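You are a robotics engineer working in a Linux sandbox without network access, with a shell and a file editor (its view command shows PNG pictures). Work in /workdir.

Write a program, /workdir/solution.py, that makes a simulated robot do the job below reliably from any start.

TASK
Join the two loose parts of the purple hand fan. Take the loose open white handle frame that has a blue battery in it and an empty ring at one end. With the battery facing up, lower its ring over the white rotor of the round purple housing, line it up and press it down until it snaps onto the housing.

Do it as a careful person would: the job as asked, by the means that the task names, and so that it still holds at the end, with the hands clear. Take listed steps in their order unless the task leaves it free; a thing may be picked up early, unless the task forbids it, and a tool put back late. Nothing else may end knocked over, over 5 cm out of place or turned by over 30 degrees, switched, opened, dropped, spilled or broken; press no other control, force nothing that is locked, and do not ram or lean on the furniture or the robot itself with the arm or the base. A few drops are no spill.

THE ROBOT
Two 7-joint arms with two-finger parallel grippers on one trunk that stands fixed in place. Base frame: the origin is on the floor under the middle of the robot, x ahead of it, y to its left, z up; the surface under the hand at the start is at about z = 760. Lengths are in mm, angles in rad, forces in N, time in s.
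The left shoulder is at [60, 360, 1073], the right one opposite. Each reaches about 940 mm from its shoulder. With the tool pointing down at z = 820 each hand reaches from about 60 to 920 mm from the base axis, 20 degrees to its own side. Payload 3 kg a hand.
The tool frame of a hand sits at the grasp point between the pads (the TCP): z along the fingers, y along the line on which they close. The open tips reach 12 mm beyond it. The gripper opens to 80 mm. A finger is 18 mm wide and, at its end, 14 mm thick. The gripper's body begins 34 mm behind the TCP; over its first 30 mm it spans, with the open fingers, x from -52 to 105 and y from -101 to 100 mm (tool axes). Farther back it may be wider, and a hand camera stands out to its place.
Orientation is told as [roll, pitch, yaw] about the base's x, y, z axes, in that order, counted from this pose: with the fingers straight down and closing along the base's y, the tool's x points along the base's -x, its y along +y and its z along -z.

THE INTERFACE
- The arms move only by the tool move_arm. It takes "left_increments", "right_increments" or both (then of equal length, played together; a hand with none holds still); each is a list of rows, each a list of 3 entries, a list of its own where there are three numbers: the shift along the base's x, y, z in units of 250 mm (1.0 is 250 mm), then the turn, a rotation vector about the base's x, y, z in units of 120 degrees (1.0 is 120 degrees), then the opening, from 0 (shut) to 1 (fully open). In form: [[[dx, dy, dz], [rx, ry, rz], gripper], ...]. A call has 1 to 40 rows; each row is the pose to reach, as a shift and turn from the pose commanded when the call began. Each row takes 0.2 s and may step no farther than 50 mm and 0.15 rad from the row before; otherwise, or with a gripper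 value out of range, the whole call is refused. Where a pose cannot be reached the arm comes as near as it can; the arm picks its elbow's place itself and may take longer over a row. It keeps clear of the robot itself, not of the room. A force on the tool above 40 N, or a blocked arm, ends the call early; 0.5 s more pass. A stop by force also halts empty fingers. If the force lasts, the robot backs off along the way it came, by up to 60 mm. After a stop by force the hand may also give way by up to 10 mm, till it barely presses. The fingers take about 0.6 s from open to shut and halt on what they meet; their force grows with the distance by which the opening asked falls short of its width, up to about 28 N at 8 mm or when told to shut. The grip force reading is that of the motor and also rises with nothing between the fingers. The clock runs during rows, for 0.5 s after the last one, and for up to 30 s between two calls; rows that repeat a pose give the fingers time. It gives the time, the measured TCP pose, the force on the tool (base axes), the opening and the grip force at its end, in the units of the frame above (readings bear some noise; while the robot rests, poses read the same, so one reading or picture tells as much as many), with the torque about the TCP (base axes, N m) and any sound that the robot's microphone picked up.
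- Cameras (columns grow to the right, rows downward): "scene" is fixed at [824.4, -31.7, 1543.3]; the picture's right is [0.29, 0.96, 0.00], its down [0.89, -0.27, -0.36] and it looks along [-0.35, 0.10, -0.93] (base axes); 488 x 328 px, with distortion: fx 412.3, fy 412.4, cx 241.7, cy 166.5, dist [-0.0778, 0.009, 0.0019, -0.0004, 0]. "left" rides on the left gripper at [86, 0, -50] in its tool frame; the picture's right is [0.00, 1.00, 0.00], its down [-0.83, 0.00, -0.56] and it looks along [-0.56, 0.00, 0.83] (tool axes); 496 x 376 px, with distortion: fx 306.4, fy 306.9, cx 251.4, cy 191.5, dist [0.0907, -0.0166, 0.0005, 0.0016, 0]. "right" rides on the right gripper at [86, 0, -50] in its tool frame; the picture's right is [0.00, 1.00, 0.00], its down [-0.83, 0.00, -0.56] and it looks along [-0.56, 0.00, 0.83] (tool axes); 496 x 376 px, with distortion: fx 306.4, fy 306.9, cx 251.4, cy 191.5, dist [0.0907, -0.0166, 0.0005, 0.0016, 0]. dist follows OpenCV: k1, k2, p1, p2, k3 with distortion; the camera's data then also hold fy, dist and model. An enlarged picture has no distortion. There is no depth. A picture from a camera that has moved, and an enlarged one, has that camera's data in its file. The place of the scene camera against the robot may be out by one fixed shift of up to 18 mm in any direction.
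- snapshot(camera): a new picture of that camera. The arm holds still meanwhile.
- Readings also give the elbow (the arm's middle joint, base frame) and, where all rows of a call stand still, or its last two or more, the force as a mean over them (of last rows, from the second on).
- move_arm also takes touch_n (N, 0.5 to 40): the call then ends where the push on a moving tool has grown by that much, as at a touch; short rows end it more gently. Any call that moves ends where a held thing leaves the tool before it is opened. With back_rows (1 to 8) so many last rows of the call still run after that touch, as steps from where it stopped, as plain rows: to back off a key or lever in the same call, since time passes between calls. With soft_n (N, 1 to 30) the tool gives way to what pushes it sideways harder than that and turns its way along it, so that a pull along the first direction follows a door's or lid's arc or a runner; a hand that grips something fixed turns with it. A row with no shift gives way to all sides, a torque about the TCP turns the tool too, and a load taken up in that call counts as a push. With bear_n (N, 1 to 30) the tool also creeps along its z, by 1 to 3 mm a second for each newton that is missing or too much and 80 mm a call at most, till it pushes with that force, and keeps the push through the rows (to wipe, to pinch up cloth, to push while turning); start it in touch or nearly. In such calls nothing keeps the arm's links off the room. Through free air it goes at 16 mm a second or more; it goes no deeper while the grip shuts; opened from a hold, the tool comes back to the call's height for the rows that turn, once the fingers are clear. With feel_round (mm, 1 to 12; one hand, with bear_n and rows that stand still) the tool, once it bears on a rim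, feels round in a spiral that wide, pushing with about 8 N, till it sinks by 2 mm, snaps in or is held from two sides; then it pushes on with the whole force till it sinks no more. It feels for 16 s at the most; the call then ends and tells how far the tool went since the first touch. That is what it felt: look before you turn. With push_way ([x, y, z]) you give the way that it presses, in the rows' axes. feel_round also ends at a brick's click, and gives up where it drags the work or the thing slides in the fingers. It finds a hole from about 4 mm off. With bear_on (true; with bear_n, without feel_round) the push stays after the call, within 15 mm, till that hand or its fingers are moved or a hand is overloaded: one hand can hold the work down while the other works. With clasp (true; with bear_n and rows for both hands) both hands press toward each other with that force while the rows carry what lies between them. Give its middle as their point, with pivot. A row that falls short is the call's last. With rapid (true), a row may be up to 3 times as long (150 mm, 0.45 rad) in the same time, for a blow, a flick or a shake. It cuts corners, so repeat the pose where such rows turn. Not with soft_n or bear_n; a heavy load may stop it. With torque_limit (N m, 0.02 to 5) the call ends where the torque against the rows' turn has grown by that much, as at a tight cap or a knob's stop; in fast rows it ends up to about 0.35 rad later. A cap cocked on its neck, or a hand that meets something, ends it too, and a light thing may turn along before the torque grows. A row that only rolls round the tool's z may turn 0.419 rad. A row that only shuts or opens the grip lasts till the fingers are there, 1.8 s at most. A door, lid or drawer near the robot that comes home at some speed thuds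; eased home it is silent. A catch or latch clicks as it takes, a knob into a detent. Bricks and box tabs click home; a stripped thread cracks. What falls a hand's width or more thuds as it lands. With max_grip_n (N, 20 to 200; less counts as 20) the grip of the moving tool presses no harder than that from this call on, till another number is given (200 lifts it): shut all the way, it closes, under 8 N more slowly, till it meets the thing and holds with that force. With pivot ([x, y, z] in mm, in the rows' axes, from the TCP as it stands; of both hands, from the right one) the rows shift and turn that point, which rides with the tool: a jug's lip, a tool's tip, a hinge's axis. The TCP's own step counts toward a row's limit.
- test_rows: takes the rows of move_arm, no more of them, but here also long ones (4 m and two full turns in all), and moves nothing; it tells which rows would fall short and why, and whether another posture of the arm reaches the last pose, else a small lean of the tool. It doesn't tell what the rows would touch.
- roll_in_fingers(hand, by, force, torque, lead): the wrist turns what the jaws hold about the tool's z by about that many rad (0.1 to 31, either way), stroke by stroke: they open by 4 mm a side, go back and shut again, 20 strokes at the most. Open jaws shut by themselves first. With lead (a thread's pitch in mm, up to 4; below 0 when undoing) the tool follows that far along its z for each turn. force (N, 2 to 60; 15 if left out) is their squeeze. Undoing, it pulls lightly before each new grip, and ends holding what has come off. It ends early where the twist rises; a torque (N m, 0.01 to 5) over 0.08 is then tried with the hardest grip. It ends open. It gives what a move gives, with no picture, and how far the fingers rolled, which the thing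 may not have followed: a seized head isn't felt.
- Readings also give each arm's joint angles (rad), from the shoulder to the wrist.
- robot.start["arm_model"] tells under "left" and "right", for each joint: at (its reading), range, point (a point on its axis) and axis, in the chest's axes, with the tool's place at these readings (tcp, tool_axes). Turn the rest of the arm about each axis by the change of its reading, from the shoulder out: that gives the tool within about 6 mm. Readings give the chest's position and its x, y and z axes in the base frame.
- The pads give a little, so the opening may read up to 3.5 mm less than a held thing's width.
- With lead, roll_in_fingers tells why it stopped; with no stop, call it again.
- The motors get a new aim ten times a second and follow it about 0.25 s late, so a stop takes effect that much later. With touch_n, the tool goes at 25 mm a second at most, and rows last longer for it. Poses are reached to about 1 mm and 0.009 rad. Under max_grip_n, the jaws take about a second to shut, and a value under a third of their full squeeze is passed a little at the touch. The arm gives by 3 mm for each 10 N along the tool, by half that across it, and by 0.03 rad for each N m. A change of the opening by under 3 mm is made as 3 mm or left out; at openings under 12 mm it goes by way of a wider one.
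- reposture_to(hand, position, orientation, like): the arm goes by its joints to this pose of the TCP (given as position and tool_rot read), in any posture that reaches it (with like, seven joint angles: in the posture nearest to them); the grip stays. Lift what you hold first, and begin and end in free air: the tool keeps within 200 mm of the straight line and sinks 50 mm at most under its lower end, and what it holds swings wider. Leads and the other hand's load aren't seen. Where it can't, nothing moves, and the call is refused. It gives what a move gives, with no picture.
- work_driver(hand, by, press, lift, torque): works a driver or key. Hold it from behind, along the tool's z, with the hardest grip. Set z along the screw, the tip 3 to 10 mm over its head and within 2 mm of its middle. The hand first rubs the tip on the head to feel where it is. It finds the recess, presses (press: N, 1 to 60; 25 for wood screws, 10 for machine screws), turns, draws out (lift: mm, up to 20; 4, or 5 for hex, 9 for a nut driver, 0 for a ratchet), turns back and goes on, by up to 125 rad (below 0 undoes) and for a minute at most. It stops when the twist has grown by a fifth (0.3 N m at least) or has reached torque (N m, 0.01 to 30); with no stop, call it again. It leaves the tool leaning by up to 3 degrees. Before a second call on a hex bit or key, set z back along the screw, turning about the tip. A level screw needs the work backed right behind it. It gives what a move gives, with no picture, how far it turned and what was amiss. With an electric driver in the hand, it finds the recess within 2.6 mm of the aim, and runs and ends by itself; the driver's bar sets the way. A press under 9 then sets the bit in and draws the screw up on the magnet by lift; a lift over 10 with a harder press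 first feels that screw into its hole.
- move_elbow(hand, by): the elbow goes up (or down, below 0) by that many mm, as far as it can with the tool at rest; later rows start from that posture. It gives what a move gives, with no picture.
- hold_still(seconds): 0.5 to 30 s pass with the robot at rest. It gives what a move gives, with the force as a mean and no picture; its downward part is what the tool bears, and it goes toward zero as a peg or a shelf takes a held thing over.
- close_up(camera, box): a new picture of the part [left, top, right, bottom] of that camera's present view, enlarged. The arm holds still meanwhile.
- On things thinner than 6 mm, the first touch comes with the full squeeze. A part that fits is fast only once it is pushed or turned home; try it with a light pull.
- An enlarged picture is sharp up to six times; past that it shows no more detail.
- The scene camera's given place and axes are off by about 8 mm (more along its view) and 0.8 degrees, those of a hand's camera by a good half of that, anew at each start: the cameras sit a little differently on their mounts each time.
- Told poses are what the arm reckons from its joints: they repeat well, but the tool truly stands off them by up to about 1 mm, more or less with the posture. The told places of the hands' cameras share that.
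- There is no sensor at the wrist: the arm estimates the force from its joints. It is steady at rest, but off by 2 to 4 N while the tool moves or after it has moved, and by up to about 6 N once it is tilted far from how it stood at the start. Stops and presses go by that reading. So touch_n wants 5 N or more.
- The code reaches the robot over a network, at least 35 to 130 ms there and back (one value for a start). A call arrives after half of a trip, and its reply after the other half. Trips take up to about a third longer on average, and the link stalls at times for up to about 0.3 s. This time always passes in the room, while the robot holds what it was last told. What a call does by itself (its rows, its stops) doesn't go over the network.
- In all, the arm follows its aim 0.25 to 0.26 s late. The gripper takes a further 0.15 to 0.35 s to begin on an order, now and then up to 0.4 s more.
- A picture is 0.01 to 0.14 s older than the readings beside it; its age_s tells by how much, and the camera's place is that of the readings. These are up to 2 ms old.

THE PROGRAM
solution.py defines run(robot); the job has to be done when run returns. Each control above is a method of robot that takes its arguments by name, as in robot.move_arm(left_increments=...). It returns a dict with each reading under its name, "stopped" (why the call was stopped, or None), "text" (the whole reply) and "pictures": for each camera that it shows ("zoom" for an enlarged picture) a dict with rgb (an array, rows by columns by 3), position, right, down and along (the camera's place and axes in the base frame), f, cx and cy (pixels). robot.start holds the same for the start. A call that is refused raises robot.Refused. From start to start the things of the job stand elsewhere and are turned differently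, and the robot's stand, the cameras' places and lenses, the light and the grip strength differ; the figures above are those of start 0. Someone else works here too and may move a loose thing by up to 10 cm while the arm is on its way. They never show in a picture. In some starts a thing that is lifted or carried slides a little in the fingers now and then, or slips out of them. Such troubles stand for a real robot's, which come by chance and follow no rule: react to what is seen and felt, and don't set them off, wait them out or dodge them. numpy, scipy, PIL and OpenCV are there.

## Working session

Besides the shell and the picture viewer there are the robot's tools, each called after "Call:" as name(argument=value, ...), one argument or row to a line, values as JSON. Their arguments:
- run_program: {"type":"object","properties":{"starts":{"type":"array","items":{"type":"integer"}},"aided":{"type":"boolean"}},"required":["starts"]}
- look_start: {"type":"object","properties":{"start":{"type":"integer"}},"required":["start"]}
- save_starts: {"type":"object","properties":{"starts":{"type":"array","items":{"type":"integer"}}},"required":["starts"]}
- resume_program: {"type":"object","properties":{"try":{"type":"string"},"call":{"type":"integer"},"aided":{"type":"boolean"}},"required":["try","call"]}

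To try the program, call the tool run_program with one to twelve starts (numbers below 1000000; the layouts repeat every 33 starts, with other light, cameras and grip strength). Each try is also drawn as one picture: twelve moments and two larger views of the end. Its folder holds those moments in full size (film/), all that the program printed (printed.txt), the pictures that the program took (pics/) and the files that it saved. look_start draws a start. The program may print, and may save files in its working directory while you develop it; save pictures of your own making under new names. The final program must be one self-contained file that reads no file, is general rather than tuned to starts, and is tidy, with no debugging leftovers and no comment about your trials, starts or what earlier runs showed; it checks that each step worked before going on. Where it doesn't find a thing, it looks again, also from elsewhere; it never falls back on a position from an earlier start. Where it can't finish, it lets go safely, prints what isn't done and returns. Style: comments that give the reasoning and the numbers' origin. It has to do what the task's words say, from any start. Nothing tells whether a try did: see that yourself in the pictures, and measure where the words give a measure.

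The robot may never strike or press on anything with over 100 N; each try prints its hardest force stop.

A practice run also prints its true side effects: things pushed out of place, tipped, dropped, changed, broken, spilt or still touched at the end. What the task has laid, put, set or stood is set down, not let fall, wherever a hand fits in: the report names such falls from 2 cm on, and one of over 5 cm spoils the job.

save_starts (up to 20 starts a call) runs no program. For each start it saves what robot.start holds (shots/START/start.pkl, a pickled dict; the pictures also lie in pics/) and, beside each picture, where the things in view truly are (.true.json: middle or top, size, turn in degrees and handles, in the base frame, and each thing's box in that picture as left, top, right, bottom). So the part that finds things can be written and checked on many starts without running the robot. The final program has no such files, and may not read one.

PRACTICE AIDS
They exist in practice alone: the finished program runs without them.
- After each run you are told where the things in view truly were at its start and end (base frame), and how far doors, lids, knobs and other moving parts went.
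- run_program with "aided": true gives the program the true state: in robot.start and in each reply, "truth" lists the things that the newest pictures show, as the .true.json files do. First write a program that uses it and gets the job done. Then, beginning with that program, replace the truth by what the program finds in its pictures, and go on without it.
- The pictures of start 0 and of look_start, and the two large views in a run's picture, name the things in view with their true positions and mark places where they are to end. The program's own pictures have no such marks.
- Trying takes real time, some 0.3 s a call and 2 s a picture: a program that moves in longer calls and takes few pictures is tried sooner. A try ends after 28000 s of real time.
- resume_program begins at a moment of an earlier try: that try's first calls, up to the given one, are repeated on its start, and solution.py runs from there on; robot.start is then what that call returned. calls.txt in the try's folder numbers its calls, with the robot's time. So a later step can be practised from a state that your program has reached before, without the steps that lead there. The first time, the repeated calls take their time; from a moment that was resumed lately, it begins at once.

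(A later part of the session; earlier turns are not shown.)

```bash
cd /workdir && cat dev/src/p7*.py
```

```text
# ----------------------------------------------------------------------------------- the job

Survey = namedtuple("Survey", "middle views")
RING_MIDDLE = np.array([0, 0, RING_FOOT])
ATTEMPTS = 20


def rubbing(stance, width):
    """A level spiral out from the stance, and back."""
    return [stance._replace(p=stance.p + width * k * way(13 * k)) for k in np.linspace(0.35, 1, 14)] + [stance]


class Job:
    def __init__(self, robot):
        self.robot = robot
        self.arms = [Arm(robot, "left"), Arm(robot, "right")]
        self.mounts = Mounts()
        self.surveys, self.map, self.plan = [], None, None
        self.housing = self.frame = None      # where they were last seen
        self.taken_from = None                # where the frame last lay well
        self.home = None                      # the housing before this program moved it
        self.doubt = 0                        # how far the housing may be from there
        self.hold = None                      # how the frame is or was last held
        self.in_hand = None                   # while it is held: its pose in that tool's axes
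        self.tips = [0.]                      # and by how much it may have tipped from that pose
        self.ring_is_on = False               # whether the ring has come down onto the housing
        self.astray = False                   # whether the frame may have fallen and lie anyhow
        self.misses = 0                       # how often in a row it could not be picked up
        self.parked = set()

    @property
    def table(self):
        return self.mounts.table

    @property
    def snapped(self):
        return any(arm.heard_snap for arm in self.arms)

    def carried(self):
        return chain(self.hold.arm.tool, self.in_hand)

    def load(self, sag=0.):
        """The undersides of the hand and the held frame, in the tool's axes; its heavy end may sag."""
        frame = place(self.in_hand, FOOTPRINT)
        tips = [*self.tips, sag * np.sign(self.hold.at - BALANCE_AT)]
        return np.concatenate([hand_points(2 * WALL_OUT)] + [frame @ turn("y", tip) for tip in tips])

    def planner(self):
        return Planner(self.arms, self.map, self.housing, self.frame)

    # ---- moving

    def park(self, arm):
        if arm not in self.parked:
            angle = RAD(20) * np.sign(arm.shoulder[1])
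            rest = Stance(arm.shoulder * [1, 1, 0] + 550 * way(angle) + (self.table + 270) * UP, angle, 0.)
            if arm.move(*arm.route(arm.unwound(rest), self.table + 200), opening=80.) or arm.is_twisted():
                arm.reposture(rest)
            self.parked.add(arm)

    def go(self, arm, stance, opening=80., sequel=None):
        """Take an empty hand to the stance, over everything on the table."""
        self.park(self.arms[arm is self.arms[0]])
        self.parked.discard(arm)
        arm.travel(arm.unwound(stance, sequel), self.table + TALLEST + 40, opening=opening)

    def step(self, arm, *stances, **options):
        stop = arm.move(*stances, **options)
        if stop:
            raise Trouble(f"the {arm.side} arm was stopped: {stop}")

    def set_fingers(self, arm, opening):
        arm.play([arm.aim] * 5, opening)

    # ---- looking

    def bare_picture(self, arm):
        return self.mounts.correct(View(self.robot.snapshot(camera=arm.side)["pictures"][arm.side], arm.side))

    def picture(self, arm):
        view = self.bare_picture(arm)
        view.hide_fingers(arm.tool, arm.read("finger_gap"))
        return view

    def close_up(self, arm, point, size):
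        """An enlarged picture that reaches about size mm to each side of the point."""
        whole = View(self.robot.start["pictures"][arm.side], arm.side)
        whole.told = chain(arm.tool, Pose(CAMERA_AT, CAMERA_AXES))
        limits = np.array(whole.clear.shape[::-1])
        half = np.minimum(size * pixels_per_mm(self.mounts.correct(whole), point) / limits[1], 0.5) * limits
        middle = np.clip(whole.project(point), half, limits - half)
        box = [int(v) for v in np.r_[middle - half, middle + half]]
        view = View(self.robot.close_up(camera=arm.side, box=box)["pictures"]["zoom"], arm.side)
        self.mounts.correct(view).hide_fingers(arm.tool, arm.read("finger_gap"))
        return view

    def look_through_ring(self):
        """Measure how the frame sits in the fingers; returns the view with the frame masked."""
        arm = self.hold.arm
        view = self.bare_picture(arm)               # the ring is in front of the fingers
        fit = fit_held_frame(view, self.carried())
        if fit is None:
            self.tips = RAD([-45, -20, 0, 20, 45])      # tipped any farther, it meets the gripper
            raise Trouble("the ring is not where the hand should hold it")
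        self.in_hand = chain(inverse(arm.tool), fit.pose)
        view.hide_frame(fit.pose)
        view.hide_fingers(arm.tool, arm.read("finger_gap"))
        return view

    def viewpoint(self, arms, point, distance, pitches, other_yaw=None):
        """The easiest (arm, stance) that looks at the point; if it can, well apart from other_yaw."""
        options = []
        for arm in arms:
            for angle in RAD(np.arange(0, 360, 15)):
                for k, pitch in enumerate(pitches):
                    stance = arm.unwound(looking_at(point, distance, angle, pitch))
                    cost = 3 * k + 0.3 * abs(stance.yaw - arm.aim.yaw) + np.linalg.norm(point - arm.shoulder) / 100
                    if other_yaw is not None:
                        cost += 15 * max(RAD(75) - abs(wrap(angle - other_yaw)), 0)
                    options.append((cost + 2 * arm.strain(stance), arm, stance))
        cost, arm, stance = min(options, key=lambda option: option[0])
        if not np.isfinite(cost):
            raise OutOfSight("no hand can look there")
        return arm, stance

    def survey(self, spot, reuse=90):
        """Three pictures from 400 mm above the spot, 60 mm apart, unless some near it are at hand."""
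        spot = np.r_[spot[:2], self.table]
        for survey in self.surveys:
            if np.linalg.norm(survey.middle - spot) < reuse:
                return survey
        arm, stance = self.viewpoint(self.arms, spot, 400, [CAMERA_SLANT, RAD(20)])
        self.go(arm, stance)
        views = [self.picture(arm)]
        for side in (1, -1):
            self.step(arm, stance._replace(p=stance.p - 60 * way(arm.azimuth(stance.p) + side * np.pi / 4)))
            views.append(self.picture(arm))
        self.surveys.append(Survey(spot, views))
        return self.surveys[-1]

    def spots(self, last, guesser, offset):
        """Where to look for a part: where it was, where the scene camera has it, then all over."""
        if last is not None:
            yield place(last, offset)
        for fresh in (False, True):
            if fresh:
                for arm in self.arms:
                    self.park(arm)
            scene = (self.robot.snapshot(camera="scene") if fresh else self.robot.start)["pictures"]["scene"]
            for _, guess in guesser(View(scene), (650, 0), (400, 800), self.table)[:2]:
                yield place(guess, offset)
        for y in (-150, 150, -450, 450):
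            for x in (780, 550):
                yield np.array([x, y, self.table])

    def guesses(self, last, guesser, offset, least):
        """Likely poses of a part, from the hand cameras' surveys of one spot after another."""
        tried = []
        for spot in self.spots(last, guesser, offset):
            try:
                survey = self.survey(spot)
            except OutOfSight:
                continue
            if not any(survey is other for other in tried):
                tried.append(survey)
                view = self.mounts.correct(survey.views[0])
                found = guesser(view, survey.middle, 240, self.table)
                yield from (guess for score, guess in found[:2] if score > least)

    def inspect_housing(self, guess, arms):
        """From straight above, where the notch shows, and then from another side."""
        point = guess.p + RIM_Z * UP
        arm, stance = self.viewpoint(arms, point, 165, [CAMERA_SLANT, RAD(24)])
        self.go(arm, stance)
        first = self.close_up(arm, point, 55)
        fit = fit_housing(first, guess, self.mounts.margin(arm.side) + 2, from_above=True)
        if fit is None:
            return None
        self.go(*self.viewpoint([arm], point, 165, [RAD(10), RAD(22), CAMERA_SLANT], stance.yaw))
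        second = self.close_up(arm, point, 55)
        again = fit_housing(second, fit.pose, self.mounts.margin(arm.side))
        return again and self.mounts.learn([first, second], [fit.pose, again.pose], RIM_Z)

    def find_housing(self):
        last = self.housing
        for guess in self.guesses(last, housing_guesses, [0, 0, 0], 0.1):
            found = self.inspect_housing(guess, self.arms)
            if found:
                if last is None or not close_to(last, found, 12):
                    self.home = found
                self.doubt = 0
                return found
        raise DeadEnd("the purple housing was not found")

    def find_frame(self):
        # In full view the frame scores about 0.5, other round things under 0.2.
        for guess in self.guesses(self.frame, frame_guesses, [50, 0, 0], 0.2):
            return guess
        self.astray = self.frame is not None
        raise DeadEnd("the frame was not found lying with its battery up")

    def draw_map(self):
        surveys = [[self.mounts.correct(view) for view in survey.views] for survey in self.surveys]
        self.map = TableMap(surveys, self.table, self.housing, self.frame)

    def look_round(self):
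        self.surveys = []
        self.housing = self.find_housing()
        self.frame = self.taken_from = self.find_frame()
        # Each part needs the map all round it.
        for point in (self.housing.p, place(self.frame, [50, 0, 0])):
            with suppress(OutOfSight):
                self.survey(point)
        self.draw_map()
        # Whatever the map does not show counts as tall, and the hand needs 150 mm round the housing.
        distances = np.linalg.norm(self.map.unknown - self.housing.p, axis=1)
        if (distances < 150).any():
            with suppress(OutOfSight):
                self.survey(self.map.unknown[distances.argmin()], reuse=0)
            self.draw_map()

    # ---- acting

    def shift_housing(self, shift):
        """Make room for the handle, hardly lifting, so that the cooling plate stays flat."""
        arm = shift.arm
        if not self.mounts.knows(arm.side) and not self.inspect_housing(self.housing, [arm]):
            raise Trouble("the housing has been moved")
        self.go(arm, shift.grip._replace(p=shift.grip.p + 75 * UP + 20 * way(shift.grip.yaw)), WIDE, shift.grip)
        fit = fit_housing(self.picture(arm), self.housing, 4)
        if fit is None:
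            raise Trouble("the housing has been moved")
        slip = (fit.pose.p - self.housing.p) * [1, 1, 0]
        turns = arm.aim.yaw - shift.grip.yaw
        path = [Stance(s.p + slip, s.yaw + turns, s.pitch) for s in shift.path]
        self.step(arm, path[0].raised(36))
        self.step(arm, path[0], stride=6, touch_n=10)
        self.set_fingers(arm, 0.)
        try:
            if abs(arm.read("finger_gap") - 2 * RIM_OUT) > 4:
                raise Trouble("the fingers did not close on the housing")
            self.step(arm, *[s.raised(3) for s in path], path[-1], stride=4, touch_n=15)
        finally:
            self.set_fingers(arm, WIDE)
            swing = turn("z", arm.aim.yaw - path[0].yaw)
            self.housing = Pose(np.r_[arm.tool.p[:2], self.table], swing @ self.housing.R)
        self.step(arm, arm.aim.raised(40), stride=10)
        found = self.inspect_housing(self.housing, [arm])
        if found is None:
            raise Trouble("the housing is not where it was put")
        self.housing = found

    def pick_frame(self, hold):
        arm = hold.arm
        views, poses = [], []
        grip = holding(self.frame, hold)
        self.misses += 1
        if not self.mounts.knows(arm.side):
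            self.go(*self.viewpoint([arm], place(self.frame, [40, 0, RING_Z]), 200,
                                    [CAMERA_SLANT, RAD(20), RAD(5)], grip.yaw))
            views.append(self.picture(arm))
        # From here, and leaning a little more, the whole ring is in view.
        above = holding(self.frame, Hold(arm, min(hold.lean + RAD(12), LEANS.max()), GRIP_AT)).raised(75)
        self.go(arm, arm.within_reach(above), sequel=grip)
        views.append(self.picture(arm))
        for view in views:
            fit = fit_frame(view, self.frame, self.mounts.margin(arm.side), 0)
            if fit is None:
                self.astray = True
                raise Trouble("the frame has been moved")
            poses.append(fit.pose)
        self.frame = self.taken_from = self.mounts.learn(views, poses, RING_Z)
        self.take_frame(hold)
        self.misses = 0

    def take_frame(self, hold):
        arm = hold.arm
        grip = arm.facing(holding(self.frame, hold))
        self.step(arm, grip.raised(70), opening=NARROW)
        self.step(arm, grip.raised(25))
        if arm.move(grip, stride=6, touch_n=8) or arm.read("ft_force")[2] > 4:
            if arm.tool.p[2] > grip.p[2] + 3:
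                raise Trouble("a finger came down on something")
            self.step(arm, arm.aim.raised(2.5))       # the jaws must not scrape over the table
        self.set_fingers(arm, 0.)
        if abs(arm.read("finger_gap") - 2 * WALL_OUT) > 2.5:
            self.set_fingers(arm, NARROW)
            self.astray = True
            raise Trouble("the fingers did not close on the frame")
        self.hold, self.in_hand, self.tips = hold, chain(inverse(arm.tool), self.frame), [0.]

    def aim_for(self, goal):
        """The stance that brings the held frame to the goal, making up for the arm's present lag."""
        arm, now = self.hold.arm, self.carried()
        aim = Stance(arm.aim.p, arm.aim.yaw + wrap(heading(goal) - heading(now)),
                     arm.aim.pitch + pitch_of(goal) - pitch_of(now))
        ring = place(self.in_hand, RING_MIDDLE)
        wanted = place(arm.aim.pose, ring) + place(goal, RING_MIDDLE) - place(now, RING_MIDDLE)
        return aim._replace(p=wanted - aim.pose.R @ ring)

    def carry(self, goal):
        """Take the frame to a stance, as low as its way allows, so that a slip does no harm."""
        arm = self.hold.arm
        goal = arm.unwound(goal)
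        start, *route = self.planner().route(arm, goal, self.in_hand)
        route = [start] + [arm.within_reach(s) for s in route]
        # It keeps 7 mm over what the map shows, even if it slides in the fingers on the way,
        # and as much over things too flat for the map and over a housing that has been lost.
        level, sagging = (np.array([place(s.pose, self.load(sag)) for s in route]) for sag in (0., RAD(22)))
        unseen = self.table + (ROTOR_Z if self.doubt else LOWEST)
        lifts = 7 + np.maximum(self.map.obstacles(8, housing=self.housing)(sagging), unseen - level[..., 2].min(1))
        route = [s.raised(mm) for s, mm in zip(route, ndimage.maximum_filter1d(lifts, 3))]
        self.step(arm, *route, goal, stride=18)

    def let_go(self):
        arm = self.hold.arm
        self.frame, self.in_hand = self.carried(), None
        self.set_fingers(arm, NARROW)
        self.step(arm, arm.aim.raised(35), stride=8)

    def put_frame_down(self, spot):
        """A frame that has tipped in the fingers is levelled again by the table."""
        arm = self.hold.arm
        down = holding(spot, self.hold)
        self.carry(down.raised(self.table + 14 - place(down.pose, self.load())[:, 2].min()))
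        arm.move(arm.facing(down).raised(-1), stride=3, touch_n=12)
        self.let_go()
        self.frame = spot

    def ring_to(self, height):
        """The stance that has the ring level at this height over the housing."""
        arm = self.hold.arm
        stance = self.aim_for(lifted(self.housing, height))
        if not LEANS.min() - RAD(4) < stance.pitch < LEANS.max() + RAD(4) or not arm.reaches(stance):
            raise Trouble("the frame has tipped too far in the fingers")
        return stance

    def see_housing(self, view):
        fit = fit_housing(view, self.housing, 2) or fit_housing(view, self.housing, 7)
        if fit:
            self.housing = standing(fit.pose, self.table)
        return bool(fit)

    def line_up(self):
        """Ring and housing are measured in one picture, so the camera's own errors cancel."""
        arm = self.hold.arm
        if not self.see_housing(self.look_through_ring()):
            # The ring may hide the rim: go to where the rim shows through it.
            ring = place(self.carried(), RING_MIDDLE)
            sight = ring - place(arm.tool, CAMERA_AT)
            wanted = self.housing.p + RIM_Z * UP + sight * (HOVER_Z + RING_Z - RIM_Z) / sight[2]
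            self.step(arm, arm.aim._replace(p=arm.aim.p + wanted - ring), stride=15)
            if not self.see_housing(self.look_through_ring()):
                self.doubt = 100
                raise Trouble("the housing has been moved")
        for _ in range(4):
            off = chain(inverse(self.housing), self.carried())
            if np.hypot(*off.p[:2]) < 1.5 and abs(heading(off)) < RAD(1.5) and abs(pitch_of(off)) < RAD(2):
                return
            self.step(arm, self.ring_to(HOVER_Z), stride=15)
            self.see_housing(self.look_through_ring())
        raise Trouble("the ring does not stay over the housing")

    def lower_ring(self):
        """Down over the rotor, to just above the rim."""
        arm = self.hold.arm
        self.line_up()
        if self.map.obstacles(2)(place(self.ring_to(SEAT_Z).pose, hand_points(NARROW))) > 0:
            raise Trouble("held like this, the frame leaves the hand no room")
        for height in (HOVER_Z - 6, SEAT_Z + 14, SEAT_Z + 9, SEAT_Z + 6):
            self.step(arm, self.ring_to(height), stride=5, touch_n=8)

    def seat_ring(self):
        """The fit is closer than the arm's aim, so the ring is rubbed round till it drops in."""
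        arm = self.hold.arm
        self.ring_is_on = True
        for width in (0, 2.2, 3):
            # Aiming 1 mm too low makes the arm push with 5 to 10 N; more would tip the frame.
            if arm.move(self.ring_to(SEAT_Z - 1), stride=1.5, touch_n=18) is None and width:
                self.step(arm, *rubbing(arm.aim, width))
            self.look_through_ring()
            # Lying on the rim, the ring stands 2.5 to 3 mm higher than in its seat.
            if place(self.carried(), [RING_IN, 0, 0])[2] < self.table + SEAT_Z + 1.7:
                break
        self.let_go()

    def see_frame_on_housing(self, arm):
        """Let go, the frame rests on the sill and with its tail on the table, 7 degrees off level."""
        guess = nudge(lifted(self.housing, SEAT_Z), np.array([0, 0, 0, 0, RAD(7), 0]), np.array([RIM_OUT, 0, 0]))
        point = place(guess, [20, 0, RING_Z])
        stance = looking_at(point, 170, heading(guess), RAD(20))
        if not np.isfinite(arm.strain(stance)):
            _, stance = self.viewpoint([arm], point, 170, [CAMERA_SLANT, RAD(20)])
        up = np.array([SEAT_Z * UP, np.zeros(3)])
        for shift in (3, 7):
            self.go(arm, stance)
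            view = self.picture(arm)
            fit = fit_frame(view, guess, shift, RAD(6), past_rotor(view, self.housing, FRAME_EDGES + up) - up)
            if fit:
                self.frame = fit.pose
                self.housing = standing(Pose(place(fit.pose, RING_MIDDLE), fit.pose.R), self.table)
                return
            _, stance = self.viewpoint([arm], point, 170, [CAMERA_SLANT, RAD(20)], stance.yaw)
        raise Trouble("the frame is not seen on the housing")

    def press_ring(self):
        """Press on the ring itself with both fingertips; pushed by its handle, it only tips."""
        self.ring_is_on, self.astray = False, True      # unless it snaps in, it has to be set anew
        arm = self.plan.press.arm
        self.see_frame_on_housing(arm)
        stance = pressing(self.housing, self.plan.press)
        self.go(arm, stance.raised(25), NARROW, stance)
        stance = arm.facing(stance)
        self.step(arm, stance.raised(9), stride=8, touch_n=10)
        arm.move(stance.raised(-25), stride=1.5, touch_n=24)      # the catches take at about 18 N
        self.step(arm, stance.raised(30), stride=8)
        if not self.snapped:
            raise Trouble("the ring did not snap in")
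        self.see_frame_on_housing(arm)

    def housing_comes_along(self):
        """Lift the frame by 8 mm: the rotor keeps its place in the picture only if it rises too."""
        arm = self.hold.arm
        before = self.picture(arm)
        self.step(arm, arm.aim.raised(8), stride=2)
        after = self.picture(arm)
        rotor = level_grid(self.housing.p, 14, 0.5, self.table + ROTOR_Z - 5)
        lift = after.camera.p - before.camera.p
        (was, stayed, rose), known = zip(before.lay_flat(rotor), after.lay_flat(rotor), after.lay_flat(rotor + lift))
        known = np.all(known, 0)
        return np.abs(rose - was)[known].sum() < np.abs(stayed - was)[known].sum()

    def lay_frame_flat(self, hold, floor_side):
        """Take a frame that leans on something, or stands on its side, to a bare spot."""
        arm = hold.arm
        grip = holding(self.frame, hold)
        self.go(arm, grip.raised(55), 62., grip)
        arm.move(arm.facing(grip), stride=5, touch_n=8)
        self.set_fingers(arm, 0.)
        self.hold, self.in_hand, self.tips = hold, chain(inverse(arm.tool), self.frame), RAD([-12, 0, 12])
        gap, down = arm.read("finger_gap"), arm.aim
        if not BATTERY_Z - 6 < gap < 2 * WALL_OUT + 8:
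            self.let_go()
            raise Trouble("the fingers did not close on the fallen frame")
        if np.linalg.norm(self.frame.p - self.housing.p) < 12:
            if self.housing_comes_along():        # then the ring sticks in it and needs only the press
                self.step(arm, down, stride=2)
                self.ring_is_on = True
                return self.let_go()
            self.step(arm, down.raised(ROTOR_Z), stride=4)
        spot, _ = self.planner().resting_place(self.frame, RIM_OUT + 25, [(0, hold)])
        spot = spot or self.taken_from
        if gap > BATTERY_Z + 5:
            return self.put_frame_down(spot)
        # On its side it is pushed over by its upper wall, and falls 22 mm toward its floor.
        across = floor_side * spot.R[:, 1]
        self.put_frame_down(Pose(spot.p - 22 * across, spot.R))
        beside = arm.aim.raised(-11)
        self.step(arm, beside, beside._replace(p=beside.p + 46 * across), stride=4, touch_n=10)
        self.frame = spot

    def lies_flat(self, view):
        """Whether the frame lies flat where its battery was seen, its ring at either end."""
        for pose in (self.frame, nudge(self.frame, np.array([0, 0, 0, 0, 0, np.pi]), BATTERY_MIDDLE * way(0))):
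            fit = fit_frame(view, pose, self.mounts.margin(view.side), RAD(9))
            if fit:
                self.frame = standing(fit.pose, self.table)
                return fit.pose.R[2, 2] > np.cos(RAD(4)) and fit.pose.p[2] < self.table + SEAT_Z / 2
        return False

    def recover_frame(self):
        """See how a fallen frame lies, until it lies flat or with its ring in the housing."""
        for _ in range(4):
            survey = self.survey(place(self.frame, [BATTERY_MIDDLE, 0, 0]), reuse=0)
            sightings = (frame_by_battery(view, self.frame, 200, self.table) for view in survey.views)
            self.frame, _ = next(filter(None, sightings), (self.frame, 0))
            hold = self.planner().rescue_hold()
            if hold is None:
                break
            arm = hold.arm
            self.go(*self.viewpoint([arm], place(self.frame, [BATTERY_MIDDLE, 0, BATTERY_Z]), 230, [CAMERA_SLANT]))
            view = self.picture(arm)
            sighting = frame_by_battery(view, self.frame, 70, self.table)
            if sighting is None:
                break
            self.frame, floor_side = sighting
            # After two misses it is laid elsewhere anyway: on the motor's plug it still looks flat.
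            if self.lies_flat(view) and self.misses < 2:
                break
            self.misses = 0
            self.lay_frame_flat(hold, floor_side)
            if self.ring_is_on:
                break
        self.astray = False

    def pass_frame_on(self, planner):
        """Lay the frame where a hand that can set it on the housing can take it."""
        seating = planner.seating_holds(self.housing)[:6] or [(0, self.plan.hold)]
        spot, hold = planner.resting_place(self.frame, RIM_OUT + 15, planner.picking_holds()[:6], seating)
        if spot is None:
            raise DeadEnd("the frame cannot be brought into reach of the hand that has to set it")
        self.pick_frame(hold)
        self.put_frame_down(spot)

    def make_ready(self):
        """Bring both parts to where one hand can join them."""
        for _ in range(5):
            planner = self.planner()
            plan = self.plan = planner.plan(self.home)
            if plan is None:
                raise DeadEnd("there is no room or reach to set the frame on the housing")
            if plan.shift:
                self.shift_housing(plan.shift)
            elif not plan.direct:
                self.pass_frame_on(planner)
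            else:
                return
        raise Trouble("the parts do not come to lie as planned")

    def attempt(self):
        if (self.astray or self.misses >= 2) and not self.ring_is_on:
            self.recover_frame()
        if not self.ring_is_on:
            self.look_round()
            self.make_ready()
            self.pick_frame(self.plan.hold)
            self.carry(self.ring_to(HOVER_Z))
            self.lower_ring()
            self.seat_ring()
        self.press_ring()

    def lay_frame_aside(self):
        arm = self.hold.arm
        self.set_fingers(arm, 0.)                     # just after a slip they are still closing
        if arm.read("finger_gap") < BATTERY_Z - 6:
            self.frame, self.in_hand, self.astray = self.carried(), None, True
        elif self.ring_is_on:
            self.let_go()
        else:
            spot, _ = self.planner().resting_place(self.carried(), RIM_OUT + 15 + self.doubt, [(0, self.hold)])
            self.put_frame_down(spot or self.taken_from)

    def clear_hands(self):
        """Lay down a frame that is still held, and lift both hands off the table's things."""
        for _ in range(3):
            try:
                if self.in_hand:
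                    self.lay_frame_aside()
            except Trouble as reason:
                print(f"While laying the frame down: {reason}.")
        if self.in_hand:
            arm = self.hold.arm
            arm.move(arm.aim.raised(self.table - arm.aim.p[2]), stride=3, touch_n=8)
            self.frame, self.in_hand, self.astray = self.carried(), None, True
            self.set_fingers(arm, NARROW)
        for arm in self.arms:
            if arm.aim.p[2] < self.table + TALLEST + 30:
                arm.move(arm.aim.raised(self.table + TALLEST + 40 - arm.aim.p[2]), stride=15)
            if arm.is_twisted():
                self.park(arm)


def run(robot):
    job = Job(robot)
    troubles = []

    def try_to(step, *arguments):
        try:
            step(*arguments)
        except (Trouble, robot.Refused) as trouble:
            print(f"Trouble: {trouble}.")
            troubles.append(trouble)

    for _ in range(ATTEMPTS):
        try_to(job.attempt)
        try_to(job.clear_hands)
        # A dead end may come from a poor look; only the fourth one is believed.
        if job.snapped or sum(isinstance(trouble, DeadEnd) for trouble in troubles) == 4:
            break
    for arm in job.arms:
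        try_to(job.park, arm)
    print("The frame is snapped onto the housing." if job.snapped else
          "Not done: the frame is not snapped onto the housing.")
```

```bash
cd /workdir && cat dev/src/p6*.py
```

```text
# ---------------------------------------------------------------------------------- planning

NARROW, WIDE = 46.0, 74.0         # openings: round the handle or the rotor; round the housing
GRIP_AT = 56.0                    # behind the frame's button, and the whole ring stays in view
GRIPS_AT = (GRIP_AT, 70, 84, 98, 112, 124)       # these will do just to lay it somewhere else
SEAT_Z = 14.0                     # height of the frame's floor with its ring in the housing
HOVER_Z = ROTOR_Z + 10
DETOUR = 12                       # cost of laying the frame down on the way
LEANS = RAD([0, 7, 14, 20, -7, -13, -17, -21])   # any more and the hand meets the battery or rotor
# The housing should stay within the task's 30 degrees and 50 mm, and joining moves it by up to
# 4 degrees and 3 mm more. A wide swing is only for when the handle has no room otherwise.
MOST_SWING, WIDE_SWING = RAD(26), RAD(50)
SWINGS = np.r_[np.linspace(-MOST_SWING, MOST_SWING, 7), -WIDE_SWING, WIDE_SWING]
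SLIDES = (0, -13, -22, -30, -38, 10, 20)
FOOTPRINT = np.concatenate([circle(RING_OUT, RING_FOOT)[::3], block(np.linspace(25, TAIL, 12), [-17, 0, 17], [0])])

Hold = namedtuple("Hold", "arm lean at")                   # how a hand holds the frame
Shift = namedtuple("Shift", "arm grip path")               # the housing's way to a better place
Press = namedtuple("Press", "arm lean angle")              # the hand on the ring; angle to the handle
Plan = namedtuple("Plan", "cost shift hold direct press")


def cheapest(options):
    """The possible ones of some (cost, ...), the cheapest first."""
    return sorted((option for option in options if np.isfinite(option[0])), key=lambda option: option[0])


def best_of(options):
    return next(iter(cheapest(options)), (np.inf, None))


def lean_cost(pitch):
    """Upright is best. Leaning back, the camera comes close to the ring and sees it less well."""
    return 9 * pitch if pitch > 0 else 100 * pitch ** 2 + 120 * max(-pitch - RAD(17), 0)


def hand_points(opening):
    """The undersides of fingers, body and camera, in the tool's axes."""
    def fingers(ys, z):
        ys = opening / 2 + np.array(ys)
        return block([-9, -3, 3, 9], np.r_[ys, -ys], [z])
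    camera = block(np.linspace(70, 105, 5), np.linspace(-22, 22, 6), [-34])     # its face slants up from there
    return np.concatenate([fingers([2, 8, 14], FINGER_TIP), fingers([20], -10), fingers([28], -25),
                           block(np.linspace(-40, 40, 11), np.linspace(-101, 101, 26), [-34]),
                           camera + np.outer(105 - camera[:, 0], [0, 0, -np.tan(CAMERA_SLANT)])])


def holding(frame, hold):
    """The stance that holds the frame's side walls, the fingertips 3.5 mm over its floor."""
    height = 3.5 + FINGER_TIP * np.cos(hold.lean) + 9 * abs(np.sin(hold.lean))
    return Stance(place(frame, [hold.at, 0, height]), heading(frame), hold.lean + pitch_of(frame))


def pressing(housing, press):
    """The stance that has two fingertips on the ring, left and right of the rotor."""
    tips = Stance(housing.p + (SEAT_Z + RING_Z) * UP, heading(housing) + press.angle, press.lean)
    # A leaning finger touches with its corner, which belongs over the ring's middle.
    return tips._replace(p=place(tips.pose, [7 * (press.lean > 0), 0, -FINGER_TIP]))


def lifted(pose, mm):
    return Pose(pose.p + mm * UP, pose.R)


def close_to(a, b, within):
    """Whether two standing poses differ by less than so many mm and so many degrees."""
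    off = chain(inverse(a), b)
    return np.linalg.norm(off.p) < within and abs(heading(off)) < RAD(within)


def standing(pose, table):
    """The pose set upright on the table."""
    return Pose(np.r_[pose.p[:2], table], turn("z", heading(pose)))


def shifted(housing, angle, slide):
    """The housing swung round its cooling plate and slid toward it.

    The plate trails on its leads. It hardly turns or moves while the housing swings by up to 50
    degrees about a point 28 mm toward it, and goes up to 38 mm away from it or 20 mm nearer.
    """
    return nudge(housing, np.r_[slide * way(PLATE_WAY), 0, 0, angle], 28 * way(PLATE_WAY))


def shift_cost(home, angle, slide):
    """The motor's plug goes three quarters as far as the middle of its lead, and must stay within 50 mm."""
    drag = np.linalg.norm(place(shifted(home, angle, slide), LEAD_MIDDLE) - place(home, LEAD_MIDDLE))
    return 6 + 5 * abs(angle) + 85 * (abs(angle) > MOST_SWING) + abs(slide) / 10 + 3 * max(drag - 38, 0)


class Planner:
    # Once let go, the handle slopes from the housing down to the table.
    HANDLE = block(np.linspace(36, TAIL, 20), np.linspace(-WALL_OUT, WALL_OUT, 7), [0])
    HANDLE[:, 2] = SEAT_Z * (TAIL - HANDLE[:, 0]) / (TAIL - RIM_OUT)

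    def __init__(self, arms, table_map, housing, frame):
        self.arms, self.map, self.housing, self.frame = arms, table_map, housing, frame
        self.on_things = table_map.obstacles(0)
        self.in_things = table_map.obstacles(4)
        self.near_things = table_map.obstacles(14)
        self.in_things_or_housing = table_map.obstacles(4, housing=housing)
        self.in_things_or_frame = table_map.obstacles(4, frame=frame)

    def hand_cost(self, arm, stance, opening, depth_in):
        blocked = depth_in(place(stance.pose, hand_points(opening))) > -2
        return np.inf if blocked else arm.strain(stance)

    def room_cost(self, housing):
        """How badly the handle would lie on a housing that stands like this."""
        # The tail has to come down on the table, and the housing has to stand on it.
        inside = self.map.inside[self.map.cells(place(housing, [[TAIL - 4, 0, 0], [95, 0, 0], [0, 0, 0]]))]
        level = place(lifted(housing, SEAT_Z), self.HANDLE * [1, 1, 0])
        if inside[1] < 8 or inside[2] < 24 or self.on_things(level) > 0:
            return np.inf
        # Over something low is a last resort: a plain white thing shows only by its low outline.
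        sloping = place(housing, self.HANDLE)
        return (40 * (self.in_things(level) > 0) + 100 * (self.in_things(sloping) > 5)
                + 12 * (self.near_things(sloping) > 5) + 12 * (inside[0] < 8))

    def pick_cost(self, frame, hold):
        if np.linalg.norm((place(frame, [hold.at, 0, 0]) - hold.arm.shoulder)[:2]) > 805 + 230 * abs(hold.lean):
            return np.inf                         # plainly too far, which saves working out the posture
        # A finger that pinches the lead against the handle drags the housing and rolls the plug over.
        u, v, _ = place(inverse(frame), place(self.housing, LEAD)).T
        pinches = ((abs(u - hold.at) < 13) & (abs(v) < NARROW / 2 + 9)).any()
        return self.hand_cost(hold.arm, holding(frame, hold), NARROW, self.in_things_or_housing) + 2 * DETOUR * pinches

    def press(self, housing):
        """The best (cost, Press)."""
        presses = [Press(arm, lean, angle) for arm in self.arms for lean in RAD([0, 8, 16])
                   for angle in RAD([0, 25, -25, 180, 155, -155])]
        return best_of((self.hand_cost(press.arm, pressing(housing, press), NARROW, self.in_things)
                        + lean_cost(press.lean) + 0.5 * abs(np.sin(press.angle)) + 0.3 * (abs(press.angle) > 1), press)
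                       for press in presses)

    def shift(self, goal):
        """The best (cost, Shift) that takes the housing by its wall, clear of the notch."""
        change = chain(inverse(self.housing), goal)
        pivot = 28 * way(PLATE_WAY)
        step = np.r_[place(change, pivot) - pivot, 0, 0, heading(change)]
        path = [nudge(self.housing, step * k, pivot) for k in np.linspace(0, 1, 7)]
        if any(self.in_things_or_frame(place(pose, circle(RIM_OUT, 3))) > 5 for pose in path[1:]):
            return np.inf, None
        options = []
        for arm in self.arms:
            for angle in RAD([0, 25, -25, 180, 155, -155]):
                for pitch in RAD([0, 10, -10, 18]):
                    stances = [Stance(pose.p + RIM_Z * UP, heading(self.housing) + step[5] * k + angle, pitch)
                               for pose, k in zip(path, np.linspace(0, 1, 7))]
                    # The wrist cannot pass its stop with the housing in the fingers.
                    if np.ptp([arm.unwound(s).yaw - s.yaw for s in stances]) < 1:
                        cost = max(self.hand_cost(arm, s, WIDE, self.in_things_or_frame) for s in stances[::3])
                        options.append((cost + lean_cost(pitch), Shift(arm, stances[0], stances)))
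        return best_of(options)

    def seating_holds(self, housing):
        """(cost, Hold) for the ways to hold the frame over a housing that stands like this."""
        options = []
        for hold in [Hold(arm, lean, GRIP_AT) for arm in self.arms for lean in LEANS]:
            seat, hover = (holding(lifted(housing, z), hold) for z in (SEAT_Z, HOVER_Z))
            cost = max(self.hand_cost(hold.arm, seat, NARROW, self.in_things), hold.arm.strain(hover))
            options.append((cost + lean_cost(hold.lean), hold))
        return cheapest(options)

    def picking_holds(self):
        """(cost, Hold) for the ways to pick the frame up where it lies."""
        holds = [Hold(arm, lean, at) for arm in self.arms for lean in LEANS[:4] for at in GRIPS_AT]
        return cheapest((self.pick_cost(self.frame, hold) + lean_cost(hold.lean) + abs(hold.at - BALANCE_AT) / 15, hold)
                        for hold in holds)

    def rescue_hold(self):
        """For a frame that may lie anyhow: at its balance point, the camera leaning clear of the ring."""
        holds = [Hold(arm, lean, at) for arm in self.arms for lean in LEANS for at in GRIPS_AT]
        return best_of((self.pick_cost(self.frame, hold) + 30 * abs(hold.lean - RAD(14))
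                        + abs(hold.at - BALANCE_AT) / 10, hold) for hold in holds)[1]

    def best_hold(self, housing):
        """(cost, Hold, whether the frame can be taken straight from where it lies)."""
        options = []
        for cost, hold in self.seating_holds(housing):
            fetch = self.pick_cost(self.frame, hold)
            options.append((cost + min(fetch, DETOUR), hold, fetch < DETOUR))
        return min(options, key=lambda option: option[0], default=(np.inf, None, False))

    def plan(self, home):
        """The cheapest way to join the parts; the housing stays within safe moves from home."""
        moved = not close_to(self.housing, home, 5)       # then only real need moves it again
        places = [(0, self.housing)]
        for angle in SWINGS:
            for slide in SLIDES:
                goal = shifted(home, angle, slide)
                stays = close_to(goal, self.housing, 2.5)     # no shift is more exact than that
                places.append((1 if stays else 24 * moved + shift_cost(home, angle, slide), goal))
        best = Plan(np.inf, None, None, False, None)
        for cost, goal in cheapest((cost + self.room_cost(goal), goal) for cost, goal in places):
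            if cost >= best.cost:
                break
            hold_cost, hold, direct = self.best_hold(goal)
            if cost + hold_cost < best.cost:
                press_cost, press = self.press(goal)
                grip_cost, shift = (0, None) if close_to(goal, self.housing, 2.5) else self.shift(goal)
                cost += hold_cost + press_cost + grip_cost
                if cost < best.cost:
                    best = Plan(cost, shift, hold, direct, press)
        return best if best.hold else None

    def fall_cost(self, frame):
        """How badly the frame would land if it slipped out of the fingers here."""
        frame = standing(frame, self.map.table)
        u, v, _ = place(inverse(frame), self.housing.p)
        # On the housing it stays upright only if its ring comes straight at the rotor.
        on_housing = -45 < u < TAIL + 20 and abs(v) < 48 and (abs(v) > 10 or u > 15)
        on_things = self.in_things(place(frame, FOOTPRINT * [1, 1, 0])) > 12
        off_table = self.map.inside[self.map.cells(place(frame, [[0, 0, 0], [BALANCE_AT, 0, 0]]))].min() < 15
        return 1 * on_housing + 1 * on_things + 3 * off_table

    def route(self, arm, goal, in_hand):
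        """Level stances, 16 mm apart, on the safest way to carry the frame to the goal."""
        start = arm.aim._replace(p=np.r_[arm.aim.p[:2], goal.p[2]])
        corners = [goal._replace(p=goal.p + turn("z", goal.yaw) @ offset)
                   for offset in block(*[[65, -65, 0, 130, -130]] * 2, [0])]
        behind = goal._replace(p=goal.p + 65 * way(goal.yaw))
        detours = [[]] + [[c] for c in corners] + [[c, behind] for c in corners]
        options = []
        for via in detours:
            route = [start] + path_through([start, *via, goal], 16)
            cost = sum(0.15 + self.fall_cost(chain(s.pose, in_hand)) for s in route)
            options.append((cost + sum(map(arm.strain, via)), route))
        return best_of(options)[1]

    def bare_spots(self, frame, keep_off):
        """(cost, pose) of places near the frame where it could lie, keep_off from the housing."""
        footprint = np.concatenate([block(np.linspace(-34, TAIL + 6, 24), np.linspace(-32, 32, 9), [0]),
                                    block([GRIP_AT - 12, GRIP_AT + 12], [-44, 44], [0])])
        # The frame balances well ahead of its last 25 mm, so these may hang over the table's edge.
        support = block([-RING_OUT, TAIL - 25, TAIL + 10], [-WALL_OUT, WALL_OUT], [0])
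        empty = self.map.bare | (self.map.inside < 6)
        middle_now = place(frame, [65, 0, 0])
        middles = level_grid(middle_now, 400, 15, self.map.table).reshape(-1, 3)
        options = []
        for angle in RAD(np.arange(-165, 181, 15)):
            R = turn("z", heading(frame) + angle)
            origins = middles - R @ [65, 0, 0]
            inside = self.map.inside[self.map.cells(origins[:, None] + support @ R.T)]
            origins, inside = (a[inside[:, :4].min(1) > 4] for a in (origins, inside))
            points = origins[:, None] + footprint @ R.T
            free = (empty[self.map.cells(points)].mean(1) > 0.99) & (self.near_things(points) < 0)
            free &= np.linalg.norm(points - self.housing.p, axis=2).min(1) > keep_off
            free &= np.linalg.norm(points - place(self.housing, LEAD[-1]), axis=2).min(1) > 12
            ways = np.linspace(middle_now, origins + R @ [65, 0, 0], 10)[..., :2]
            over_housing = np.linalg.norm(ways[3:] - self.housing.p[:2], axis=2).min(0) < 60
            costs = (np.linalg.norm(ways[-1] - ways[0], axis=1) / 60 + abs(angle) + 3 * over_housing
                     + 3 * (1 - ramp(inside.min(1), 0, 15)))
            options += [(cost, Pose(origin, R)) for cost, origin in zip(costs[free], origins[free])]
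        return cheapest(options)

    def resting_place(self, frame, keep_off, *choices):
        """The best bare spot that one hold out of each choice can reach, and the first of these holds."""
        best = (np.inf, None, None)
        least = sum(choice[0][0] for choice in choices) if all(choices) else np.inf
        for cost, pose in self.bare_spots(frame, keep_off):
            if cost + least >= best[0]:
                break
            picks = []
            for choice in choices:
                picks += cheapest((extra + self.pick_cost(pose, hold), hold) for extra, hold in choice)[:1]
            if len(picks) == len(choices) and cost + sum(extra for extra, _ in picks) < best[0]:
                best = (cost + sum(extra for extra, _ in picks), pose, picks[0][1])
        return best[1:]
```

```bash
cd /workdir && cat dev/src/p1*.py dev/src/p5*.py
```

```text
"""Join a hand fan's handle frame to its motor housing.

The program looks, plans and acts in a loop, so that it starts afresh from what it sees
whenever a part has been moved or has slipped. Lengths are mm, angles rad, forces N.
"""
from collections import namedtuple
from contextlib import suppress

import cv2
import numpy as np
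from scipy import ndimage
from scipy.spatial.transform import Rotation

RAD = np.radians
UP = np.array([0., 0., 1.])
TABLE_Z = 760.0                   # as told; the pictures refine it

# Housing, measured from enlarged pictures. Its x axis points out through the notch in its
# wall, in which the frame's handle comes to lie.
RIM_IN, RIM_OUT, RIM_Z = 27.2, 29.5, 26.0
NOTCH_HALF, SILL_Z = RAD(40), 13.0    # half the notch's width, and the wall's height in it
ROTOR_R, ROTOR_Z = 20.5, 45.0
PLATE_WAY = RAD(-59)              # a cooling plate hangs on short leads on this side
LEAD_MIDDLE = (45, 10, 0)         # the motor's lead leaves by the notch and bends aside to its plug
LEAD = np.concatenate([np.linspace([30, 0, 0], [42, 0, 0], 5), np.linspace([42, 0, 0], [56, 24, 0], 10)])

# Frame, measured likewise. Its origin is under the ring's middle, x runs along the handle.
RING_IN, RING_STEP, RING_OUT = 23.2, 26.0, 27.1
RING_FOOT, LEDGE_Z, RING_Z = 8.3, 14.0, 16.6
WALL_IN, WALL_OUT, WALL_Z = 15.2, 16.7, 13.0
TAIL, BALANCE_AT = 130.5, 78.0
BATTERY_FROM, BATTERY_MIDDLE, BATTERY_TO, BATTERY_Z = 53.5, 86.0, 118.5, 21.0

Pose = namedtuple("Pose", "p R")  # a place and its axes (the columns of R)


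class Trouble(Exception):
    """A step did not go as planned: look again and plan anew."""


class OutOfSight(Trouble):
    """No hand can bring its camera over a place."""


class DeadEnd(Trouble):
    """What was seen leaves no way to finish the job."""


def turn(axis, angle):
    return Rotation.from_rotvec(np.eye(3)["xyz".index(axis)] * angle).as_matrix()


def way(angle):
    return np.array([np.cos(angle), np.sin(angle), 0.])


def unit(vector):
    return vector / (np.linalg.norm(vector) + 1e-9)


def wrap(angle):
    return (angle + np.pi) % (2 * np.pi) - np.pi


def heading(pose):
    return np.arctan2(pose.R[1, 0], pose.R[0, 0])


def pitch_of(pose):
    return np.arcsin(-pose.R[2, 0])


def place(pose, points):
    return pose.p + np.asarray(points, float) @ pose.R.T


def chain(a, b):
    return Pose(place(a, b.p), a.R @ b.R)


def inverse(a):
    return Pose(-a.p @ a.R, a.R.T)


def circle(r, z, angles=np.linspace(0, 2 * np.pi, 48, endpoint=False)):
    return np.stack([r * np.cos(angles), r * np.sin(angles), np.full(len(angles), z)], -1)


def block(xs, ys, zs):
    return np.array([[x, y, z] for x in xs for y in ys for z in zs], float)


def ramp(value, low, high):
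    return np.clip((value - low) / (high - low), 0, 1)


# ------------------------------------------------------------------------------- pictures

class View:
    """A picture and its camera, whose axes are the picture's right, down and along."""

    def __init__(self, picture, side=None):
        self.side = side
        self.rgb = picture["rgb"].astype(np.float32)
        self.focal = np.array([picture["f"], picture.get("fy", picture["f"])])
        self.middle = np.array([picture["cx"], picture["cy"]])
        self.dist = picture.get("dist", np.zeros(5))
        axes = [picture[name] for name in ("right", "down", "along")]
        self.told = self.camera = Pose(np.array(picture["position"], float), np.array(axes, float).T)
        self.clear = np.ones(self.rgb.shape[:2], np.float32)

    def project(self, points):
        q = (np.asarray(points) - self.camera.p) @ self.camera.R
        # Points behind the camera are pushed far off the picture.
        xy = np.clip(q[..., :2] / np.maximum(q[..., 2:], 1e-3), -1.5, 1.5)
        x, y = xy[..., 0], xy[..., 1]
        k1, k2, p1, p2, k3 = self.dist
        r2 = x * x + y * y
        gain = 1 + r2 * (k1 + r2 * (k2 + r2 * k3))
        bent = np.stack([x * gain + 2 * p1 * x * y + p2 * (r2 + 2 * x * x),
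                         y * gain + 2 * p2 * x * y + p1 * (r2 + 2 * y * y)], -1)
        return self.middle + self.focal * bent

    @staticmethod
    def sample(image, pixels):
        return cv2.remap(image, pixels.astype(np.float32), None, cv2.INTER_LINEAR)

    def depth(self, points):
        return (points - self.camera.p) @ self.camera.R[:, 2]

    def sees(self, points):
        """The camera shows nothing that is nearer than about 20 mm."""
        return (self.sample(self.clear, self.project(points)[None])[0] > 0.99) & (self.depth(points) > 21)

    def lay_flat(self, grid, image=None):
        """The picture's colours at a grid of points, and where they are known."""
        pixels = self.project(grid)
        return (self.sample(self.rgb if image is None else image, pixels),
                self.sample(self.clear, pixels) > 0.99)

    def outline(self, points):
        """Mask of what a convex body with these corners covers."""
        mask = np.zeros(self.clear.shape, np.uint8)
        cv2.fillConvexPoly(mask, cv2.convexHull(np.round(self.project(points)).astype(np.int32)), 1)
        return mask > 0

    def hide_fingers(self, tool, gap):
        for side in (1, -1):
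            finger = block([-14, 12], side * (gap / 2 + np.array([-2, 34])), [-34, 15])
            self.clear[self.outline(place(tool, finger))] = 0

    def hide_frame(self, frame):
        def disc(r, heights):
            return self.outline(place(frame, np.concatenate([circle(r, z) for z in heights])))
        hole = disc(RING_IN - 0.5, [RING_FOOT]) & disc(RING_IN - 0.5, [RING_Z])
        self.clear[disc(RING_OUT + 0.6, [RING_FOOT, RING_Z]) & ~hole] = 0
        self.clear[self.outline(place(frame, block([20, TAIL], [-18, 18], [0, WALL_Z])))] = 0


def level_grid(middle, half, cell, z):
    """Points of a level rectangle; rows go along y, columns along x."""
    half = np.broadcast_to(half, 2)
    x, y = np.meshgrid(*(m + np.arange(-h, h + cell / 2, cell) for m, h in zip(middle, half)))
    return np.stack([x, y, np.full_like(x, z)], -1)


def tints(rgb):
    """Log ratios red/green and blue/green: light and shade leave them alone."""
    logs = np.log(rgb + 8)
    return logs[..., 0] - logs[..., 1], logs[..., 2] - logs[..., 1]
# ------------------------------------------------------------------ what stands on the table

STEREO_CELL = 1.5
LOWEST = 7.0                      # anything lower is lost in the map's noise
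LOW = 16.0                        # the outline of a lying fan's rounded handle seems about so high
TALLEST = 70.0                    # a whole fan, the tallest thing near the parts


def stereo_points(views, table):
    """Points of the things in the first view, from views taken side by side and looking down.

    The pictures are laid flat on the table; whatever stands above it then appears shifted from
    one to the next, by more the higher it is. Only outlines and patterns give points.
    """
    eye = views[0].camera.p
    grid = level_grid(eye, 300, STEREO_CELL, table)
    size = grid.shape[1::-1]
    flats = [view.lay_flat(grid) for view in views]
    detail = [cv2.GaussianBlur(rgb, (0, 0), 0.7) - cv2.GaussianBlur(rgb, (0, 0), 3) for rgb, _ in flats]
    usable = [ndimage.binary_erosion(known, iterations=5).astype(np.float32) for _, known in flats]
    # Even steps in that shift, from the floor to about 130 mm over the table.
    shifts = np.arange(-0.68, 0.5, 0.0125)
    costs = []
    for shift in shifts:
        height = (eye[2] - table) * shift / (1 + shift)
        total, count = 0, 1e-3
        for view, image, ok in zip(views[1:], detail[1:], usable[1:]):
            other = view.camera.p
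            near, far = (1 - height / (e[2] - table) for e in (eye, other))
            origin = other + (eye + (grid[0, 0] - eye) * near - other) / far
            offset = (origin - grid[0, 0]) / STEREO_CELL
            warp = np.array([[near / far, 0, offset[0]], [0, near / far, offset[1]]])
            image, ok = (cv2.warpAffine(a, warp, size, flags=cv2.INTER_LINEAR | cv2.WARP_INVERSE_MAP)
                         for a in (image, ok))
            total = total + ok * cv2.transform(cv2.absdiff(image, detail[0]), np.ones((1, 3)))
            count = count + ok
        costs.append(np.where(count > 1.9, cv2.GaussianBlur(total, (0, 0), 1.7), np.inf))
    costs = np.array(costs)
    best = np.clip(costs.argmin(0), 1, len(shifts) - 2)
    before, least, after = (np.minimum(np.take_along_axis(costs, best[None] + k, 0)[0], 1e6) for k in (-1, 0, 1))
    costs[np.abs(np.arange(len(shifts))[:, None, None] - best) <= 4] = np.inf
    rival = costs.min(0)
    sure = (usable[0] > 0) & (np.maximum(before, after) < 1e6) & np.isfinite(rival) & (rival > 1.35 * least + 2)
    fine = np.clip((before - after) / (2 * (before - 2 * least + after) + 1e-6), -0.5, 0.5)
    shift = shifts[best] + 0.0125 * fine
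    # A true surface has neighbours at its height; a chance match has not.
    agree = sum(np.roll(sure, d, (0, 1)) & (np.abs(np.roll(shift, d, (0, 1)) - shift) < 0.02)
                for d in np.ndindex(5, 5) for d in [(d[0] - 2, d[1] - 2)])
    # The motor's red lead is limp and belongs to the housing.
    red, blue = tints(flats[0][0])
    lead = ndimage.binary_dilation((red > 0.1) & (red > blue + 0.2), iterations=4)
    # The mat beside an outline borrows its shift, so it is left out.
    keep = sure & (agree >= 12) & ~lead & ~is_mat(*flats[0])
    return eye + (grid[keep] - eye) / (1 + shift[keep, None])


def is_mat(rgb, known):
    """The green of the table's mat; a sheen pales it but keeps its hue."""
    hue, saturation, _ = cv2.split(cv2.cvtColor(cv2.GaussianBlur(rgb, (0, 0), 0.6) / 255, cv2.COLOR_RGB2HSV))
    greenish = known & (np.abs(hue - 150) < 32) & (saturation > 0.12)
    return greenish & (np.abs(hue - np.median(hue[greenish])) < 22) if greenish.any() else greenish


class TableMap:
    """Heights over the table, where its mat is bare, and how far it reaches; without the parts."""
    CELL = 2.0

    def __init__(self, surveys, table, housing, frame):
        self.table = table
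        self.grid = level_grid((650, 0), (550, 900), self.CELL, table)
        self.heights = np.zeros(self.grid.shape[:2], np.float32)
        self.bare = np.zeros(self.grid.shape[:2], bool)
        seen, measured = np.zeros_like(self.bare), np.zeros_like(self.bare)
        for views in surveys:
            points = stereo_points(views, table)
            np.maximum.at(self.heights, self.cells(points), np.minimum(points[:, 2] - table, TALLEST))
            flats = [view.lay_flat(self.grid) for view in views]
            self.bare |= np.any([is_mat(*flat) for flat in flats], 0)
            seen |= flats[0][1]
            measured |= ndimage.binary_erosion(np.all([known for _, known in flats], 0), iterations=8)
        outline = self.mat_outline()
        self.inside = ndimage.distance_transform_edt(outline) * self.CELL
        # Nothing tall floats over bare mat: such a point is a chance match.
        empty = outline & (ndimage.uniform_filter((self.bare | ~outline) * 1., 9) > 0.9)
        self.heights[empty & (self.heights > 22)] = 0
        # A flat rail is let into the table; its shiny edges seem higher than they are.
        self.heights[self.long_strips(seen & outline & ~self.bare) & (self.heights < LOW)] = 0
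        own = ndimage.distance_transform_edt(self.parts(housing, frame) == 0) * self.CELL < 12
        self.heights[own] = 0
        self.bare |= own & outline
        # A speck that stands alone is a chance match too; even a wire loop gives more cells than that.
        raised = self.heights >= LOWEST
        labels, _ = ndimage.label(ndimage.binary_dilation(raised, iterations=3))
        size = np.bincount(labels.ravel(), raised.ravel())[labels]
        self.heights[raised & (size < 20)] = 0
        unknown = ndimage.binary_opening(~measured & ~self.bare & (self.inside > 8), iterations=2)
        self.heights[unknown], self.unknown = TALLEST, self.grid[unknown]
        # Thin things that stick out of a tall one, like a fan's wire loop, count as part of it.
        near_tall = ndimage.distance_transform_edt(self.heights < LOW) * self.CELL < 30
        self.heights = np.maximum(self.heights, 12 * (near_tall & ~self.bare & (self.heights > 3)))
        # What is low, under 5 square cm and by itself is the motor's plug, which fits under the handle.
        self.heights[~near_tall & (size < 125)] = 0

    def long_strips(self, mask):
        """Where the mask runs straight for 300 mm, half as long again as a whole fan."""
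        strips = np.zeros(mask.shape, np.uint8)
        length = int(300 / self.CELL)
        lines = cv2.HoughLinesP(mask.astype(np.uint8), 1, RAD(0.5), length, minLineLength=length, maxLineGap=2)
        for x0, y0, x1, y1 in [] if lines is None else lines.reshape(-1, 4).tolist():
            cv2.line(strips, (x0, y0), (x1, y1), 1, 7)
        return strips > 0

    def mat_outline(self):
        labels, _ = ndimage.label(ndimage.binary_opening(self.bare, iterations=4))
        large = (np.bincount(labels.ravel()) > 1500)[labels] & (labels > 0)
        mask = np.zeros(self.bare.shape, np.uint8)
        if large.any():
            cv2.fillConvexPoly(mask, cv2.convexHull(cv2.findNonZero(large.astype(np.uint8))), 1)
        return mask > 0

    def cells(self, points):
        index = np.round((points - self.grid[0, 0]) / self.CELL).astype(int)
        return tuple(np.clip(index[..., k], 0, n - 1) for k, n in zip((1, 0), self.heights.shape))

    def parts(self, housing=None, frame=None):
        """Heights of the two parts alone."""
        heights = np.zeros_like(self.heights)
        shapes = [(frame, circle(RING_OUT, 0), RING_Z),
                  (frame, block([0, TAIL], [-WALL_OUT, WALL_OUT], [0]), BATTERY_Z),
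                  (housing, circle(RIM_OUT, 0), RIM_Z), (housing, circle(ROTOR_R, 0), ROTOR_Z)]
        for pose, corners, top in shapes:
            if pose is not None:
                rows, columns = self.cells(place(pose, corners))
                cv2.fillConvexPoly(heights, cv2.convexHull(np.stack([columns, rows], 1).astype(np.int32)), top)
        return heights

    def obstacles(self, margin, housing=None, frame=None):
        """A function that tells how deep the worst of some points lies in something."""
        reach = 2 * int(margin / self.CELL) + 1
        heights = cv2.dilate(np.maximum(self.heights, self.parts(housing, frame)),
                             cv2.getStructuringElement(cv2.MORPH_ELLIPSE, (reach, reach)))
        heights[heights < LOWEST] = -np.inf
        return lambda points: np.max(heights[self.cells(points)] + self.table - points[..., 2], -1)
```

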